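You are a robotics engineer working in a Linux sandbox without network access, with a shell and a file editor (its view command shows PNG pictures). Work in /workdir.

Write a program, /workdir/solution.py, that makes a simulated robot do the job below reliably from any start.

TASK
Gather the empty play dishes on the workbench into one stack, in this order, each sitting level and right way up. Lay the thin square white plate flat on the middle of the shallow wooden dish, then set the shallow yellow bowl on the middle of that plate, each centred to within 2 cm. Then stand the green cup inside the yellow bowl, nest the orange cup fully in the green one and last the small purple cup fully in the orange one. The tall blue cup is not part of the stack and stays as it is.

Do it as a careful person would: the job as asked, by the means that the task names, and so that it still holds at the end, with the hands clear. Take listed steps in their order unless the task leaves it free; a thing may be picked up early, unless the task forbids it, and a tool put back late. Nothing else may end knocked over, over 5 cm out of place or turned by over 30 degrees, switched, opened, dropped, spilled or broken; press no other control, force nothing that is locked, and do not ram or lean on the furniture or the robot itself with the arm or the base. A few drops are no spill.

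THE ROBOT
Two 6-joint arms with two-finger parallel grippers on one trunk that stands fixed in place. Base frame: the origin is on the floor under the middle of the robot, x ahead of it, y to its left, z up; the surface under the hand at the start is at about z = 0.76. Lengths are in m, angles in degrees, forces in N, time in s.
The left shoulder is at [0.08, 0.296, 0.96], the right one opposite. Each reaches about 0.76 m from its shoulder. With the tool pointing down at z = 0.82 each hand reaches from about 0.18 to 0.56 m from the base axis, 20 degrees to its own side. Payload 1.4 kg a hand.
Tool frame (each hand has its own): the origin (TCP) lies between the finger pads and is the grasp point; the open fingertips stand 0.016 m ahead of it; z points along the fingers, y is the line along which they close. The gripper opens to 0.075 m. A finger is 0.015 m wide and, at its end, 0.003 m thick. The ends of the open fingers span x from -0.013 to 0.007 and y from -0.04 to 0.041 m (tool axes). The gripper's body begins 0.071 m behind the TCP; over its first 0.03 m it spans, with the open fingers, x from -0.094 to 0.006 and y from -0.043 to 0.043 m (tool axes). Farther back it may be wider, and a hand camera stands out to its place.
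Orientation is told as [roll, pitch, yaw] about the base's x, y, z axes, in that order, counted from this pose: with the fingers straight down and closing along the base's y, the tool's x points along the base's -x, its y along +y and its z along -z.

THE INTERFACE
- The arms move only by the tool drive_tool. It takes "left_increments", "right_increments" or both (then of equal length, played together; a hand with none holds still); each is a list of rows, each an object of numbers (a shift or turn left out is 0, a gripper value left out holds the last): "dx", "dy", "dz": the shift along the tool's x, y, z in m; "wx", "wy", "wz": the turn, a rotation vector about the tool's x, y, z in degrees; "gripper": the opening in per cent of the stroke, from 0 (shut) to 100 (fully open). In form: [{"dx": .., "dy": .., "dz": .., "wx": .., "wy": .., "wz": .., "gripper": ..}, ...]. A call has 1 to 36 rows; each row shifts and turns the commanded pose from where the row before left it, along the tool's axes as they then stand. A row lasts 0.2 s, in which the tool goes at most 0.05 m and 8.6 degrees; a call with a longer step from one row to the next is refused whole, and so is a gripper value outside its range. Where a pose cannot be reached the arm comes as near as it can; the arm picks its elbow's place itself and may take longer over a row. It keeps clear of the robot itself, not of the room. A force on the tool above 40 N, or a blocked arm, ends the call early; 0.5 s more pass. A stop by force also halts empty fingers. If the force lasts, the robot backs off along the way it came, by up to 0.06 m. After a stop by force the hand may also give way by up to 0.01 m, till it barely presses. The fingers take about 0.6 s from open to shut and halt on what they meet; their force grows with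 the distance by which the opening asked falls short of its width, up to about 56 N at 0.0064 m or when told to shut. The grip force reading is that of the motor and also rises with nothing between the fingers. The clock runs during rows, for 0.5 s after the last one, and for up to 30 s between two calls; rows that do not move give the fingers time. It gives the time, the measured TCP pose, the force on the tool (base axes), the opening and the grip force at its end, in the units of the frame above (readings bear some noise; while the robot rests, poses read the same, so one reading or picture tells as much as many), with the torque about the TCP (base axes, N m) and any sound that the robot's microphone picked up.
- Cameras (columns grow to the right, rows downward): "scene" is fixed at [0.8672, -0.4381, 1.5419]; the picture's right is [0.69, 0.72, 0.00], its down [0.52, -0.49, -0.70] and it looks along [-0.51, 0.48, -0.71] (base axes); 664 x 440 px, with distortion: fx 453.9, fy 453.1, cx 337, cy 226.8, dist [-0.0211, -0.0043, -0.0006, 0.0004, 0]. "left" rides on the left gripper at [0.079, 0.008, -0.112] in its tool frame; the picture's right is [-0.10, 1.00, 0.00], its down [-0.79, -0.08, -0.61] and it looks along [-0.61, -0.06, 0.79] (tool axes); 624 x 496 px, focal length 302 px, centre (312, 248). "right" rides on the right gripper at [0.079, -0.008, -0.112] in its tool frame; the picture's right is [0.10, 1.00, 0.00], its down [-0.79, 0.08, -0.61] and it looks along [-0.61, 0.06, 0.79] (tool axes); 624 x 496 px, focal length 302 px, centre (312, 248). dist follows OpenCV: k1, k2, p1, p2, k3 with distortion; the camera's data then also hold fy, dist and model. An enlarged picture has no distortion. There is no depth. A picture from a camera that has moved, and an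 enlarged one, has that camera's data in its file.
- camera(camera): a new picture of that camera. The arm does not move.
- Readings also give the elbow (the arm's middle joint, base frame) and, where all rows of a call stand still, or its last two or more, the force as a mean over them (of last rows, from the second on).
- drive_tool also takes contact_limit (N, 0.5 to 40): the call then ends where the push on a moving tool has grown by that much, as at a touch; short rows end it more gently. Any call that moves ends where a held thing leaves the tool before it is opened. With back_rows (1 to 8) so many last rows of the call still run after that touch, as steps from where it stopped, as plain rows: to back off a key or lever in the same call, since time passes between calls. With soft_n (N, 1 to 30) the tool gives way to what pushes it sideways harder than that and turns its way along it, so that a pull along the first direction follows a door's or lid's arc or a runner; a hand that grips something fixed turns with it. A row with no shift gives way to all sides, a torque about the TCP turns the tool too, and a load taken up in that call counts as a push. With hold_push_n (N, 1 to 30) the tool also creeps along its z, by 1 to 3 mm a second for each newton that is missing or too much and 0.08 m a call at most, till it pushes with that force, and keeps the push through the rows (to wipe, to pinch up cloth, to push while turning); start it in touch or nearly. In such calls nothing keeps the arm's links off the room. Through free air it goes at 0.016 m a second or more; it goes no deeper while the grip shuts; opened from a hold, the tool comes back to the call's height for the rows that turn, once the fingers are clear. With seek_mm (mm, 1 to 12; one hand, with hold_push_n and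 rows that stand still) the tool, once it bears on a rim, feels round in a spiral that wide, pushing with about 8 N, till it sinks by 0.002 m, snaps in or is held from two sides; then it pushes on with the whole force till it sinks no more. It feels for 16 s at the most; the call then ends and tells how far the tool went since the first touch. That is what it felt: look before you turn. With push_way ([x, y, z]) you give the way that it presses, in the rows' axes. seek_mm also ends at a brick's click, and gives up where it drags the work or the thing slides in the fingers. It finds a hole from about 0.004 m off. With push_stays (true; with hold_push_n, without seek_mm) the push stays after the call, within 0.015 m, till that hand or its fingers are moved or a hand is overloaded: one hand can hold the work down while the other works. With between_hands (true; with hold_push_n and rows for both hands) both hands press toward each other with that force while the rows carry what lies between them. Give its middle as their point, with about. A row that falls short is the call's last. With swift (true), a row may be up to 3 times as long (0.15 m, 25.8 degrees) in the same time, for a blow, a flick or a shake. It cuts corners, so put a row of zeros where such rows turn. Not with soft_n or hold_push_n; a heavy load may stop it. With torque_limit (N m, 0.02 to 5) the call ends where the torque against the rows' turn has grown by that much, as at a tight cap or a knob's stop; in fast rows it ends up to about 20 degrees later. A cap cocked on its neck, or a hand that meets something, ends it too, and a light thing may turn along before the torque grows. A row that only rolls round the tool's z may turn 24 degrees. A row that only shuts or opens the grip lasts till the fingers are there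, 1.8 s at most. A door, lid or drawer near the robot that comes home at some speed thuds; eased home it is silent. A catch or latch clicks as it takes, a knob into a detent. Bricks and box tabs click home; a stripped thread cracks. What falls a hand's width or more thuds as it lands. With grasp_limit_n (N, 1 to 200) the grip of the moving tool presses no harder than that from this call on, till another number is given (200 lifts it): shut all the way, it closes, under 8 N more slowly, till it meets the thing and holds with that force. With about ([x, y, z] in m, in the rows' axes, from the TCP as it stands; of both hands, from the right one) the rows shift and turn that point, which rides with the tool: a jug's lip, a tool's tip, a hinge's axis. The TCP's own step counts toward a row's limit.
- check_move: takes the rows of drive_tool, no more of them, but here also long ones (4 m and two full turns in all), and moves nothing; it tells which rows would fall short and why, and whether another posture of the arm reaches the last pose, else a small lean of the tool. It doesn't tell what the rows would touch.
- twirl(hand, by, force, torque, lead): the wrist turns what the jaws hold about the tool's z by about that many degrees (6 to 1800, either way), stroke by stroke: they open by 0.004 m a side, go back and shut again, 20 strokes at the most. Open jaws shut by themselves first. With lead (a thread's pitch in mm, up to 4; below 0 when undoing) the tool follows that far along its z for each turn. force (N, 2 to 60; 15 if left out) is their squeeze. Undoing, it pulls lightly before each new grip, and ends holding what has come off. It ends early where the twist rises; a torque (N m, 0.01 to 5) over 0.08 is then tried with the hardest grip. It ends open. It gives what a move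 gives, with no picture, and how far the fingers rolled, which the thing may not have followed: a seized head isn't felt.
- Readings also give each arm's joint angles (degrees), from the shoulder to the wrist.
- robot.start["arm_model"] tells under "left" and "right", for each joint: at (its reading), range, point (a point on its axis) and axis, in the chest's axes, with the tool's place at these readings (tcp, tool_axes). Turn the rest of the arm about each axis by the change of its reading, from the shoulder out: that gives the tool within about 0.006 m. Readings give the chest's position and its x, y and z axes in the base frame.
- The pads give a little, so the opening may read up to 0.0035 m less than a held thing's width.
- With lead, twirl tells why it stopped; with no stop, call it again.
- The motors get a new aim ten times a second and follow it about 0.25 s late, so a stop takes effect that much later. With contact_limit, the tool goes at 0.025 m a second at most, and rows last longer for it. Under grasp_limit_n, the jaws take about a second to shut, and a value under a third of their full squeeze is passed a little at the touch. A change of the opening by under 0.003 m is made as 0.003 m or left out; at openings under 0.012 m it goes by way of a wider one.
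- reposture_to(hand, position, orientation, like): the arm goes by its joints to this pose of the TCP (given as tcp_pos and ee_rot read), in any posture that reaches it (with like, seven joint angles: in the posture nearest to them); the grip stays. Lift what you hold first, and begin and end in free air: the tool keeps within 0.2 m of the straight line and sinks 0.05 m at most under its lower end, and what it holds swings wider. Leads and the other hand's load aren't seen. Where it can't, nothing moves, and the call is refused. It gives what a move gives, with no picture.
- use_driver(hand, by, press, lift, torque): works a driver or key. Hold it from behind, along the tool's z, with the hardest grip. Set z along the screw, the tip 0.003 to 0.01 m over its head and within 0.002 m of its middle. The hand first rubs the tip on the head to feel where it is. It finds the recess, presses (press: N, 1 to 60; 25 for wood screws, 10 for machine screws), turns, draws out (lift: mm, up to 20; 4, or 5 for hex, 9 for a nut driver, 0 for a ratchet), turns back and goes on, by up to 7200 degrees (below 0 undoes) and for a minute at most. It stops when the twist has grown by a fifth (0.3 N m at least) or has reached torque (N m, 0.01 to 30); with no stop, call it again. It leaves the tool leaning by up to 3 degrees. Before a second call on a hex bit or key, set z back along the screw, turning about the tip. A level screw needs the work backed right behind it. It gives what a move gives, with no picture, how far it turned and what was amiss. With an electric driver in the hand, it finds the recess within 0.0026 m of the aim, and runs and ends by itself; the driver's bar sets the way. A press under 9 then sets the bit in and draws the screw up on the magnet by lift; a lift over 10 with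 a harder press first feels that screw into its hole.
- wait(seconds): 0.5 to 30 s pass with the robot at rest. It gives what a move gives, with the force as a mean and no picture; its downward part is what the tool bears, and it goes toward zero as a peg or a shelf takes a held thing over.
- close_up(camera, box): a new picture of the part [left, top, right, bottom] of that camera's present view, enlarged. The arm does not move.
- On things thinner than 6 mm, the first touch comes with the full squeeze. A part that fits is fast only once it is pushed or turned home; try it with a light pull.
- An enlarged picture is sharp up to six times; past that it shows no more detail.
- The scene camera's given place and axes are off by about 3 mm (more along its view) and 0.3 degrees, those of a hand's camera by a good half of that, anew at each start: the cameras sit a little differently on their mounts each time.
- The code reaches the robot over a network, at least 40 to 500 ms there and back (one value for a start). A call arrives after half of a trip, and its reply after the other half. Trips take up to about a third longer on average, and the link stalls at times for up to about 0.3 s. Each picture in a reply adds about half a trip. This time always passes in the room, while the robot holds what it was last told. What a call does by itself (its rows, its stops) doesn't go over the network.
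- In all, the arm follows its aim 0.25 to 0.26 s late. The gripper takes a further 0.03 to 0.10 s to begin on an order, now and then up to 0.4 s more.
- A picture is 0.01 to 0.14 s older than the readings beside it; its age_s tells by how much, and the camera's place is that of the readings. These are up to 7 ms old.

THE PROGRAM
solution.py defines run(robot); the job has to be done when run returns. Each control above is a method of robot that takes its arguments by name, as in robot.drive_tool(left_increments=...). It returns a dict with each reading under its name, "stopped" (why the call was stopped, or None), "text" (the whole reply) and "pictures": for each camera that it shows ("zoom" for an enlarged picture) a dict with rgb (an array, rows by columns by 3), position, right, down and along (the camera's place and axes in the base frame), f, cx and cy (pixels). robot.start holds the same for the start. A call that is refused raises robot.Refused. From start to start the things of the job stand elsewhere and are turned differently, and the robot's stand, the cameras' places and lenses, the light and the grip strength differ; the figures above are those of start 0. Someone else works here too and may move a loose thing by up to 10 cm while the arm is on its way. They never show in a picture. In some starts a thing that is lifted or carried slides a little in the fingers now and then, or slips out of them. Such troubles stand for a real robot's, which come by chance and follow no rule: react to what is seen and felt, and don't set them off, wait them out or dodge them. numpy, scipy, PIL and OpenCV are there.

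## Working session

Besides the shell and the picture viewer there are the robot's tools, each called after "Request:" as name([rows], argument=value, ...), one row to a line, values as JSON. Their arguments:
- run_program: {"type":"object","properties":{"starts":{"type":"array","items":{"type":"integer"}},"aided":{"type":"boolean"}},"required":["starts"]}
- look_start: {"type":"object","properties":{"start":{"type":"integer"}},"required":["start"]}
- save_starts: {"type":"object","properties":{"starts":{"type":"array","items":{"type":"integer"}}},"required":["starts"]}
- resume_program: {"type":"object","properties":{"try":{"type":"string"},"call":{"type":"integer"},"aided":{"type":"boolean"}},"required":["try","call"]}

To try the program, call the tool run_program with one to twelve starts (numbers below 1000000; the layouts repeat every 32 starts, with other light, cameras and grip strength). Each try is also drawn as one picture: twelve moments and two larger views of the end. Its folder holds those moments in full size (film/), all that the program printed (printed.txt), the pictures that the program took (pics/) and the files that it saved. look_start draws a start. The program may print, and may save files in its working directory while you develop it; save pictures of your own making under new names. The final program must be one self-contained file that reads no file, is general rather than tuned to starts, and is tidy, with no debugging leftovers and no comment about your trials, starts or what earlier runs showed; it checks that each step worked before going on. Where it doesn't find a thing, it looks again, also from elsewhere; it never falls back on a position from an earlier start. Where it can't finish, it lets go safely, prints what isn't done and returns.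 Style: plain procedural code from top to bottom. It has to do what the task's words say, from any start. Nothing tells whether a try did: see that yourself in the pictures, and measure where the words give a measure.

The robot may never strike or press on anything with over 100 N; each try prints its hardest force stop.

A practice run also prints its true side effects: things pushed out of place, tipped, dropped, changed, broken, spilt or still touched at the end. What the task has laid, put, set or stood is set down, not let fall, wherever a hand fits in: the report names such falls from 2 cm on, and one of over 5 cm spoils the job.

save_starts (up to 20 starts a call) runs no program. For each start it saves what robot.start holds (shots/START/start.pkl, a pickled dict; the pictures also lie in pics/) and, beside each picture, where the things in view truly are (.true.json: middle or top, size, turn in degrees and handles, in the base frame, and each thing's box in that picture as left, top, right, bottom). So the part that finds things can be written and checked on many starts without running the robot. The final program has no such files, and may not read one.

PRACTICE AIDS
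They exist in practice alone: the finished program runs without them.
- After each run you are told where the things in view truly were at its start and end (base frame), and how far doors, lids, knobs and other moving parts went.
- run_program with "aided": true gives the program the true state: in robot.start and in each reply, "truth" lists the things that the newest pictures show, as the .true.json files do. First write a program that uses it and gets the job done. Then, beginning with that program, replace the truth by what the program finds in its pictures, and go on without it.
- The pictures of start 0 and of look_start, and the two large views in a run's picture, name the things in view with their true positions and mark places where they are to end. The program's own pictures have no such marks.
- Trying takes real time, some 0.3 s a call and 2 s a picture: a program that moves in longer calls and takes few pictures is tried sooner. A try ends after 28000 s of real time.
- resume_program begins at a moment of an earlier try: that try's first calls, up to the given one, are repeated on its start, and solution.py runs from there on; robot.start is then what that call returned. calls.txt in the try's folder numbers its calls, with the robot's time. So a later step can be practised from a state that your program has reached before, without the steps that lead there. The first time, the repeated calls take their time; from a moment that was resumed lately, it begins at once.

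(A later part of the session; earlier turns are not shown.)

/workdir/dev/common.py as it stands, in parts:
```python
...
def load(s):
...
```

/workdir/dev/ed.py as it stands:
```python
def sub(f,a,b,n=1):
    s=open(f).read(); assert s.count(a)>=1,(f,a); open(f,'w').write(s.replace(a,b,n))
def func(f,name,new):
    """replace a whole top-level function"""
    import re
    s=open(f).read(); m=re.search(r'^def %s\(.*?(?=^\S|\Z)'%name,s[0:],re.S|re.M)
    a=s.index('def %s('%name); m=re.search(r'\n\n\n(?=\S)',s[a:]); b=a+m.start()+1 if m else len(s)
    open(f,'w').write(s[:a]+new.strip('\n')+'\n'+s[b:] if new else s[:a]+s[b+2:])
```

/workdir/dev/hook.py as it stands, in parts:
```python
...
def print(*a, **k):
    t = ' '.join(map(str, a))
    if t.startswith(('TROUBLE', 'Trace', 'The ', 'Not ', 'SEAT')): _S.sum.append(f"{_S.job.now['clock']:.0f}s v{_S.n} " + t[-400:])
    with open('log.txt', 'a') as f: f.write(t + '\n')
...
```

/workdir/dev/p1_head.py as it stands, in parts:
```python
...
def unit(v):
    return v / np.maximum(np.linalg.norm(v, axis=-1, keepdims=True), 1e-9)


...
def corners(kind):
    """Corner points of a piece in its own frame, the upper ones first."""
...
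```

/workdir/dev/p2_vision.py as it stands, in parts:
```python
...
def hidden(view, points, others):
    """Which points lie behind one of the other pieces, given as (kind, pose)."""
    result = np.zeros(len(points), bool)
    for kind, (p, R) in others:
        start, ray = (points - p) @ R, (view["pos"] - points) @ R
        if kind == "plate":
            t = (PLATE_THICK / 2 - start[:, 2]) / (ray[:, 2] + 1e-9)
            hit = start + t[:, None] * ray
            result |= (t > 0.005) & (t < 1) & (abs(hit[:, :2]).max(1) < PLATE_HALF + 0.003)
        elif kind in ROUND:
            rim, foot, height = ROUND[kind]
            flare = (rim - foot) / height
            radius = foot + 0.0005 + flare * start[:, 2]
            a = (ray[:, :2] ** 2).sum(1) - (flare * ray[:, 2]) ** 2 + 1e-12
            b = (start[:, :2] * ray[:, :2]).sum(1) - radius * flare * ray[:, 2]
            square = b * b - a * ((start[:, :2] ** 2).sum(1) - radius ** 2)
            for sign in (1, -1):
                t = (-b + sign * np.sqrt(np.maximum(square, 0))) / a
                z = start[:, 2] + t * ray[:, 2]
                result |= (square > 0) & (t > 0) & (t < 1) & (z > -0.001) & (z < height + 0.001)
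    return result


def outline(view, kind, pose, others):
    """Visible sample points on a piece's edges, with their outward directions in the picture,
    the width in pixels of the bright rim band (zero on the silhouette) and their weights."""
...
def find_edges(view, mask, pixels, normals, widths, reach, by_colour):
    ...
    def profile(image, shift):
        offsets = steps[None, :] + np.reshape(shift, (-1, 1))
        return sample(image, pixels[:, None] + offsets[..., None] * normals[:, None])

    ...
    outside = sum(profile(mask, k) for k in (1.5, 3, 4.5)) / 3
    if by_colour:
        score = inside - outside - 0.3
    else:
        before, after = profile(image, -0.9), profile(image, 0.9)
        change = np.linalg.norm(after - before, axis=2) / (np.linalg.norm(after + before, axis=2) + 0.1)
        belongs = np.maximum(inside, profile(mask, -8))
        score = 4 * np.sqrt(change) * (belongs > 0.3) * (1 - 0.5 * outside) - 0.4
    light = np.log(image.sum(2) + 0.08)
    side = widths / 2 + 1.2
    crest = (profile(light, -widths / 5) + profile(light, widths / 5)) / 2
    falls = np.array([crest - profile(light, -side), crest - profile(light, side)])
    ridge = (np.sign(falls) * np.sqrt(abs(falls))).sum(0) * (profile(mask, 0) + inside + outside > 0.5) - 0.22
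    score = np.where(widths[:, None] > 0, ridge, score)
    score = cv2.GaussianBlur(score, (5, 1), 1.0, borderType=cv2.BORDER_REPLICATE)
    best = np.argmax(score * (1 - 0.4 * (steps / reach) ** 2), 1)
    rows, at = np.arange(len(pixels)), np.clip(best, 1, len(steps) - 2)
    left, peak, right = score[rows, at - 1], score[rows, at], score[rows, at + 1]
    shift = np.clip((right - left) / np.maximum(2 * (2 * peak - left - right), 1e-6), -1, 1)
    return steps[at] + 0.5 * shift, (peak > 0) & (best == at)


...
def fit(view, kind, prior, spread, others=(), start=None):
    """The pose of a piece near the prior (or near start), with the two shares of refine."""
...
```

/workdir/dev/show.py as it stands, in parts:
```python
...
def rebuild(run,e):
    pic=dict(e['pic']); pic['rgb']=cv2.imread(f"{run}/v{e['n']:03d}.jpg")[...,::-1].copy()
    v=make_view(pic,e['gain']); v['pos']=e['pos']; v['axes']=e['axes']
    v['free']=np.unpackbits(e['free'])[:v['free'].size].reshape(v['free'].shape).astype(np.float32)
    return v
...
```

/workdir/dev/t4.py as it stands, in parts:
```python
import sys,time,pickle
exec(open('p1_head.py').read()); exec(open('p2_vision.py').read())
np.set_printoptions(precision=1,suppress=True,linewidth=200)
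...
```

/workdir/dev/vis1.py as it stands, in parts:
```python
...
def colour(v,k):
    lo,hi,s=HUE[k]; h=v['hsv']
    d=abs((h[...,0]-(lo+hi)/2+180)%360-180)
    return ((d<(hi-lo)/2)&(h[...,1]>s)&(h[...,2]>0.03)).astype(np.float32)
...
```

View /tmp/a.png

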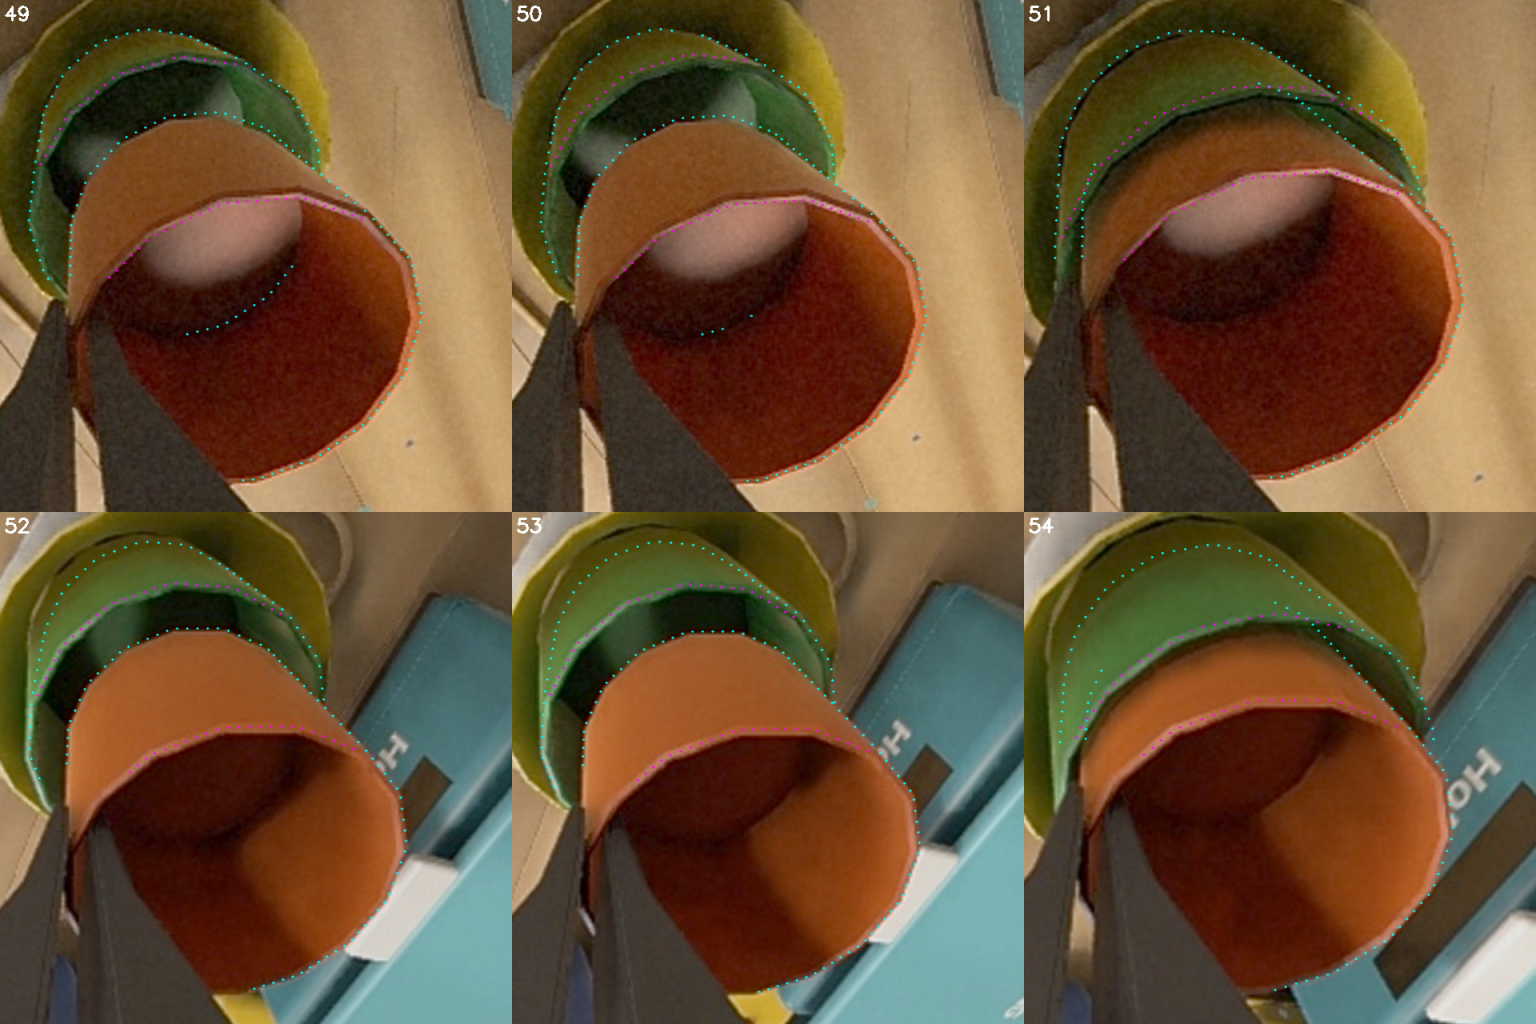

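```bash
cd /workdir/dev; cat > t15.py <<'E'
# relative pose of held piece and support, from logged hand views
exec(open('/workdir/dev/show.py').read().split("if __name__")[0])
import os
if len(sys.argv)>1: exec(open(sys.argv[1]).read())
np.set_printoptions(precision=1,suppress=True,linewidth=200)
R_={}
for run in sorted(glob.glob('/workdir/runs/01[23]_*')+glob.glob('/workdir/runs/010_*')):
    log=pickle.load(open(run+'/fits.pkl','rb'))
    for n in sorted({e['n'] for e in log}):
        es=[e for e in log if e['n']==n]; h=[e for e in es if e['by']=='check_hold']; s=[e for e in es if e['by']=='sight']
        if not h or not s: continue
        h=max(h,key=lambda e:e['result'][1]); s=max(s,key=lambda e:e['result'][1])
        if s['kind']=='plate' or s['kind'] not in s['T']: continue
        v=rebuild(run,s); out=[]
        for e in (h,s):
            pose=e['result'][0]
            for _ in range(2): pose,a,seen=fit(v,e['kind'],pose,(0.004,0.003,1.5,5),e['others'])
            out.append((pose[0]+pose[1][:,2]*corners(e['kind'])[:,2].max()/2,a,pose))
        d=out[0][0]-out[1][0]; t=np.array(h['T'][h['kind']]['centre'])-s['T'][s['kind']]['centre']
        rel=np.degrees(np.arccos(np.clip(out[0][2][1][:,2]@out[1][2][1][:,2],-1,1))); t1,t2=h['T'][h['kind']]['tilt'],s['T'][s['kind']]['tilt']
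        bad=max(0,abs(t1-t2)-rel,rel-t1-t2)
        if np.linalg.norm(t[:2])<0.02: R_.setdefault(s['kind'],[]).append([*(d-t)*1000,out[0][1],out[1][1],bad])
for k,r in R_.items():
    r=np.array(r); print(k,len(r),'xy rms %.2f max %.1f'%(np.sqrt((r[:,:2]**2).sum(1).mean()),np.hypot(*r[:,:2].T).max()),'z mean %.1f sd %.1f'%(r[:,2].mean(),r[:,2].std()),'agree held %.2f min %.2f sup %.2f min %.2f'%(r[:,3].mean(),r[:,3].min(),r[:,4].mean(),r[:,4].min()),'tilt err %.2f'%r[:,5].mean())
E
time python3 t15.py; cp p2_vision.py /tmp/p2_old.py; python3 - <<'E'
from ed import *
sub('p2_vision.py','''                result |= (square > 0) & (t > 0) & (t < 1) & (z > -0.001) & (z < height + 0.001)
''','''                result |= (square > 0) & (t > 0) & (t < 1) & (z > -0.001) & (z < height + 0.001)
            floor = start - start[:, 2:] / (ray[:, 2:] + 1e-9) * ray
            result |= (start[:, 2] < -0.003) & (ray[:, 2] > 0) & (np.hypot(*floor[:, :2].T) < foot)
            if kind == "bowl":
                result |= (abs(start[:, 2] - 0.016) < 0.014) & (np.hypot(*start[:, :2].T) < radius + 0.003)
''')
sub('p2_vision.py','''"""Which points lie behind one of the other pieces, given as (kind, pose)."""''','''"""Which points lie behind one of the other pieces, given as (kind, pose), or deep in the
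    bowl, whose glow changes their colour."""''')
E
python3 t15.py
```

```text
Traceback (most recent call last):
  File "/workdir/dev/t15.py", line 8, in <module>
    log=pickle.load(open(run+'/fits.pkl','rb'))
                    ~~~~^^^^^^^^^^^^^^^^^^^^^^
FileNotFoundError: [Errno 2] No such file or directory: '/workdir/runs/012_start1/fits.pkl'

real	0m17.104s
user	0m17.136s
sys	0m0.102s
Traceback (most recent call last):
  File "/workdir/dev/t15.py", line 8, in <module>
    log=pickle.load(open(run+'/fits.pkl','rb'))
                    ~~~~^^^^^^^^^^^^^^^^^^^^^^
FileNotFoundError: [Errno 2] No such file or directory: '/workdir/runs/012_start1/fits.pkl'
```

```bash
cd /workdir/dev; sed -i "s#glob.glob('/workdir/runs/01\[23\]_\*')#glob.glob('/workdir/runs/013_*')#" t15.py; (python3 t15.py /tmp/p2_old.py > /tmp/o1 &  python3 t15.py > /tmp/o2; wait); cat /tmp/o1 /tmp/o2
cat > /tmp/v1.py <<'E'
src=open('/workdir/dev/p2_vision.py').read()
a=src.index("    light = np.log(image.sum(2) + 0.08)\n    side"); b=src.index("    score = np.where(widths[:, None] > 0, ridge")
new='''    light = np.log(image.sum(2) + 0.08)
    side = widths / 2 + 1.2
    crest = (profile(light, -widths / 5) + profile(light, widths / 5)) / 2
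    falls = np.array([crest - profile(light, -side), crest - profile(light, side)])
    ridge = (np.where(falls > 0, 1, K) * np.sqrt(abs(falls))).sum(0) * (profile(mask, 0) + inside + outside > 0.5) - 0.22
'''
import os
K=float(os.environ['K'])
exec(src[:a]+new+src[b:])
E
(K=0 python3 t15.py /tmp/v1.py > /tmp/o1 &  K=0.7 python3 t15.py /tmp/v1.py > /tmp/o2; wait); cat /tmp/o1 /tmp/o2
```

```text
bowl 24 xy rms 2.74 max 7.1 z mean 1.9 sd 1.4 agree held 0.86 min 0.65 sup 0.87 min 0.76 tilt err 0.91
green 28 xy rms 2.06 max 4.7 z mean -0.9 sd 1.5 agree held 0.87 min 0.76 sup 0.76 min 0.50 tilt err 0.30
orange 18 xy rms 2.60 max 6.0 z mean -2.6 sd 1.9 agree held 0.89 min 0.76 sup 0.92 min 0.73 tilt err 0.12
bowl 24 xy rms 2.60 max 7.1 z mean 2.1 sd 1.4 agree held 0.89 min 0.73 sup 0.87 min 0.76 tilt err 0.84
green 28 xy rms 1.80 max 4.6 z mean -0.7 sd 1.3 agree held 0.87 min 0.76 sup 0.81 min 0.60 tilt err 0.36
orange 18 xy rms 2.23 max 6.0 z mean -2.4 sd 1.7 agree held 0.89 min 0.76 sup 0.94 min 0.73 tilt err 0.13
bowl 24 xy rms 2.47 max 6.7 z mean 2.0 sd 1.4 agree held 0.90 min 0.78 sup 0.87 min 0.75 tilt err 0.86
green 28 xy rms 1.74 max 4.0 z mean -0.9 sd 1.6 agree held 0.88 min 0.76 sup 0.84 min 0.65 tilt err 0.34
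orange 18 xy rms 2.26 max 6.5 z mean -2.4 sd 1.9 agree held 0.91 min 0.79 sup 0.94 min 0.74 tilt err 0.17
bowl 24 xy rms 2.43 max 6.4 z mean 2.0 sd 1.3 agree held 0.90 min 0.79 sup 0.87 min 0.73 tilt err 0.88
green 28 xy rms 1.95 max 3.3 z mean -0.7 sd 1.8 agree held 0.88 min 0.77 sup 0.84 min 0.68 tilt err 0.25
orange 18 xy rms 2.34 max 7.1 z mean -2.7 sd 2.1 agree held 0.91 min 0.81 sup 0.94 min 0.76 tilt err 0.15
```

```bash
cd /workdir/dev; python3 - <<'E'
s=open('t15.py').read()
s=s.replace("        if np.linalg.norm(t[:2])<0.02:","""        if np.linalg.norm(t[:2])<0.02 and os.environ.get('V'):
            ray=unit(out[0][0]-v['pos']); ac=unit(np.cross(ray,UP)); print(run[-10:],n,s['kind'],'h %.0f'%(t[2]*1000),'ray,across,other',(d-t)*1000@np.array([ray,ac,np.cross(ac,ray)]).T,'a %.2f %.2f'%(out[0][1],out[1][1]),'rel %.0f'%rel,t1,t2,'el %.0f'%np.degrees(np.arcsin(-ray[2])))
        if np.linalg.norm(t[:2])<0.02:""")
open('t15.py','w').write(s)
E
V=1 K=0 python3 t15.py /tmp/v1.py | sort -k3,3 -s | sed 's/ray,across,other//; s/  */ /g' | cut -c 5-
```

```text
start1 38 bowl h 67 [ 0.8 -1.5 1.8] a 0.94 0.90 rel 2 2 0 el 28
start1 39 bowl h 57 [-0.2 -0.8 1.1] a 0.95 0.88 rel 1 1 0 el 28
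start1 40 bowl h 26 [-4. 0.1 0.9] a 0.85 0.87 rel 1 1 0 el 29
start4 33 bowl h 61 [-0.8 -0.4 1.7] a 0.88 0.94 rel 1 0 0 el 13
start4 34 bowl h 58 [-0.8 -0.8 1. ] a 0.90 0.93 rel 1 1 0 el 13
start4 35 bowl h 23 [-2.3 0.3 1.2] a 0.78 0.95 rel 1 0 0 el 13
start2 37 bowl h 56 [ 2.3 -1.7 1.6] a 0.86 0.89 rel 2 1 0 el 54
start2 38 bowl h 54 [-0.8 -0.1 2.2] a 0.86 0.93 rel 2 1 0 el 54
start2 39 bowl h 25 [-1.3 -0.8 1.1] a 0.95 0.83 rel 4 0 0 el 54
start3 42 bowl h 64 [-0.2 -0.8 0.4] a 0.96 0.93 rel 1 1 0 el 27
start3 43 bowl h 55 [0.1 0. 0.6] a 0.94 0.89 rel 1 1 0 el 28
start3 44 bowl h 27 [-2.7 -0.5 -0.9] a 0.95 0.82 rel 1 1 0 el 28
start5 39 bowl h 63 [-1.5 0.3 0.4] a 0.83 0.85 rel 2 2 0 el 60
start5 40 bowl h 57 [-3.6 -0.4 1.3] a 0.84 0.88 rel 2 2 0 el 60
start5 41 bowl h 24 [-4.6 -0.3 1.6] a 0.95 0.89 rel 1 3 0 el 60
start6 42 bowl h 73 [-1.8 1.6 0.4] a 0.79 0.75 rel 1 1 0 el 34
start6 43 bowl h 58 [-1.3 -0.8 0.7] a 0.79 0.78 rel 0 0 0 el 35
start6 44 bowl h 28 [-3.2 -0.5 1. ] a 0.83 0.76 rel 1 1 0 el 35
start7 37 bowl h 64 [-3.8 0.2 1.4] a 0.91 0.90 rel 3 0 0 el 55
start7 38 bowl h 54 [-3.7 1.9 0.7] a 0.92 0.92 rel 1 2 0 el 55
start7 39 bowl h 25 [-4.5 1.1 1.5] a 0.93 0.90 rel 2 2 0 el 55
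start8 37 bowl h 72 [-2.7 1.6 -3.1] a 0.97 0.85 rel 3 3 0 el 62
start8 40 bowl h 76 [-4.9 0.2 -2.5] a 0.98 0.84 rel 2 3 0 el 62
start8 41 bowl h 79 [-5.1 1.3 -4.7] a 0.98 0.85 rel 1 4 0 el 61
start1 51 green h 68 [3.7 1.4 1.2] a 0.93 0.93 rel 3 5 3 el 29
start1 52 green h 67 [0.5 1.5 1.4] a 0.92 0.91 rel 2 4 3 el 28
start1 53 green h 28 [-2.9 1. 1.4] a 0.90 0.94 rel 1 3 3 el 28
start4 43 green h 76 [-0.6 1.7 -0.8] a 0.98 0.91 rel 2 3 3 el 30
start4 44 green h 69 [-1.4 0.3 -0.8] a 0.99 0.94 rel 1 2 3 el 30
start4 45 green h 27 [-0.3 -0.7 0.4] a 0.93 0.91 rel 3 2 2 el 30
start2 47 green h 74 [-1.1 0.6 -1.7] a 0.76 0.86 rel 1 5 5 el 59
start2 48 green h 68 [-2.1 0. -1. ] a 0.78 0.83 rel 1 5 5 el 59
start2 49 green h 33 [0.2 0.1 1. ] a 0.84 0.83 rel 2 5 5 el 59
start3 52 green h 61 [ 1.7 0.5 -2.1] a 0.97 0.79 rel 2 5 2 el 54
start3 53 green h 65 [ 2.2 0.2 -1.6] a 0.95 0.76 rel 1 7 2 el 53
start3 54 green h 28 [ 3.8 -0.2 -1.7] a 0.83 0.77 rel 2 8 2 el 53
start5 49 green h 70 [ 0.3 -2.2 -2.7] a 0.84 0.95 rel 4 8 7 el 58
start5 50 green h 67 [ 1.4 -1.4 -0.8] a 0.85 0.88 rel 1 7 7 el 57
start5 51 green h 31 [ 1. -0.6 0.9] a 0.87 0.83 rel 2 8 7 el 57
start5 55 green h 69 [ 2.4 0. -0.3] a 0.87 0.72 rel 2 7 7 el 58
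start5 56 green h 67 [ 2.9 -0.5 1.3] a 0.85 0.65 rel 1 7 7 el 58
start5 57 green h 34 [ 3.9 -0.4 -0.2] a 0.81 0.73 rel 3 7 7 el 58
start5 61 green h 70 [ 1.2 -0.2 -0.2] a 0.87 0.73 rel 2 8 7 el 57
start5 65 green h 70 [ 2. -1.2 -0.2] a 0.84 0.82 rel 1 8 7 el 57
start5 66 green h 67 [ 2.4 -1.8 -0.2] a 0.84 0.82 rel 2 8 7 el 57
start5 67 green h 31 [ 1.3 -0.6 0.7] a 0.86 0.73 rel 2 9 7 el 57
start6 52 green h 73 [-0.7 -0.6 0.6] a 0.88 0.81 rel 1 2 1 el 29
start6 53 green h 65 [ 0.2 -0.1 0.8] a 0.88 0.85 rel 1 3 1 el 30
start6 54 green h 33 [-1.8 -0.3 0.4] a 0.83 0.87 rel 2 3 1 el 30
start7 51 green h 72 [ 1.1 1.4 -2. ] a 0.95 0.93 rel 1 2 1 el 58
start7 52 green h 68 [ 1.1 0.6 -1.7] a 0.96 0.95 rel 1 1 1 el 57
start7 53 green h 30 [ 1.8 1. -2.1] a 0.92 0.91 rel 2 1 1 el 57
start1 61 orange h 65 [ 2.3 -0. -0.4] a 0.93 0.95 rel 3 6 2 el 30
start1 62 orange h 64 [ 2.3 -0.1 -0.2] a 0.96 0.95 rel 1 2 2 el 32
start1 63 orange h 28 [ 0.8 0.5 -0.7] a 0.96 0.74 rel 1 2 3 el 32
start4 58 orange h 70 [ 2.6 -0.8 -0.8] a 0.94 0.93 rel 2 5 2 el 30
start4 59 orange h 60 [ 1.9 -0.4 -0.4] a 0.94 0.92 rel 0 3 2 el 29
start4 60 orange h 25 [ 0.3 -0.1 -0.6] a 0.85 0.90 rel 1 3 2 el 29
start2 57 orange h 65 [ 4.6 1.5 -1.7] a 0.93 0.97 rel 2 7 7 el 69
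start2 58 orange h 62 [ 5.6 2.6 -2. ] a 0.92 0.97 rel 3 7 7 el 69
start2 59 orange h 35 [ 2.6 1. -1.6] a 0.92 0.98 rel 3 6 7 el 69
start3 62 orange h 66 [ 1.9 -1. -1.5] a 0.92 0.96 rel 1 4 5 el 51
start3 63 orange h 65 [ 2.4 -0.6 -1.8] a 0.92 0.97 rel 1 5 5 el 50
start3 64 orange h 33 [10.2 -1.3 -0.2] a 0.79 0.96 rel 3 5 5 el 50
start6 62 orange h 69 [ 3.2 -1.2 0.2] a 0.85 0.93 rel 1 1 2 el 30
start6 63 orange h 62 [ 2.1 -0.8 0.3] a 0.82 0.96 rel 1 2 2 el 30
start6 64 orange h 34 [2.3 0.4 0. ] a 0.80 0.95 rel 1 2 2 el 30
start7 61 orange h 69 [ 1.1 1.1 -2.1] a 0.99 0.98 rel 1 1 1 el 58
start7 62 orange h 63 [ 0.9 0.3 -1.9] a 0.99 0.97 rel 0 1 1 el 57
start7 63 orange h 32 [ 0.7 0.5 -2. ] a 0.92 0.96 rel 1 1 1 el 57
 24 xy rms 2.47 max 6.7 z mean 2.0 sd 1.4 agree held 0.90 min 0.78 sup 0.87 min 0.75 tilt err 0.86
n 28 xy rms 1.74 max 4.0 z mean -0.9 sd 1.6 agree held 0.88 min 0.76 sup 0.84 min 0.65 tilt err 0.34
ge 18 xy rms 2.26 max 6.5 z mean -2.4 sd 1.9 agree held 0.91 min 0.79 sup 0.94 min 0.74 tilt err 0.17
```

```bash
cd /workdir/dev; python3 - <<'E'
from ed import *
sub('p2_vision.py',"ridge = (np.sign(falls) * np.sqrt(abs(falls))).sum(0) *","ridge = np.sqrt(np.maximum(falls, 0)).sum(0) *")
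import json
for t in json.load(open('/workdir/shots/0/pics/000_scene.true.json'))['things']:
    if 'nesting' in t['name'] or 'trough' in t['name']: print(t['name'],t['size'])
s=open('t15.py').read()
s=s.replace("R_.setdefault(s['kind'],[]).append([*(d-t)*1000,out[0][1],out[1][1],bad])","R_.setdefault(s['kind'],[]).append([*(d-t)*1000,out[0][1],out[1][1],bad,(d-t)@unit(out[0][0]-v['pos'])*1000])").replace("%r[:,5].mean())","%r[:,5].mean(),'ray %.1f sd %.1f'%(r[:,6].mean(),r[:,6].std()))")
open('t15.py','w').write(s)
E
echo 'ROUND.update(bowl=(0.0526,0.0363,0.041),green=(0.040,0.0356,0.060),orange=(0.0348,0.0308,0.056),purple=(0.0294,0.0256,0.052))' > /tmp/v1.py
echo 'ROUND.update(bowl=(0.0523,0.0363,0.041),green=(0.0398,0.0354,0.060),orange=(0.0346,0.0306,0.056),purple=(0.0292,0.0254,0.052))' > /tmp/v2.py
(python3 t15.py /tmp/v1.py > /tmp/o1 &  python3 t15.py /tmp/v2.py > /tmp/o2; wait); cat /tmp/o1 /tmp/o2
```

```text
bubble trough [0.106, 0.103, 0.041]
big nesting cup [0.08, 0.078, 0.06]
middle nesting cup [0.07, 0.068, 0.056]
small nesting cup [0.06, 0.058, 0.052]
bowl 24 xy rms 2.26 max 5.6 z mean 0.6 sd 1.2 agree held 0.90 min 0.78 sup 0.87 min 0.73 tilt err 0.93 ray -0.2 sd 1.8
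green 28 xy rms 1.87 max 3.3 z mean -0.1 sd 1.7 agree held 0.88 min 0.76 sup 0.84 min 0.70 tilt err 0.35 ray -0.1 sd 2.0
orange 18 xy rms 2.13 max 5.8 z mean -1.5 sd 1.7 agree held 0.91 min 0.79 sup 0.93 min 0.74 tilt err 0.17 ray 1.3 sd 2.4
bowl 24 xy rms 2.37 max 5.5 z mean 0.3 sd 1.3 agree held 0.90 min 0.77 sup 0.87 min 0.71 tilt err 0.92 ray 0.2 sd 2.0
green 28 xy rms 1.80 max 3.5 z mean -0.2 sd 1.5 agree held 0.88 min 0.75 sup 0.84 min 0.71 tilt err 0.34 ray 0.0 sd 1.7
orange 18 xy rms 2.17 max 5.4 z mean -1.8 sd 1.7 agree held 0.91 min 0.79 sup 0.93 min 0.74 tilt err 0.17 ray 1.5 sd 2.3
```

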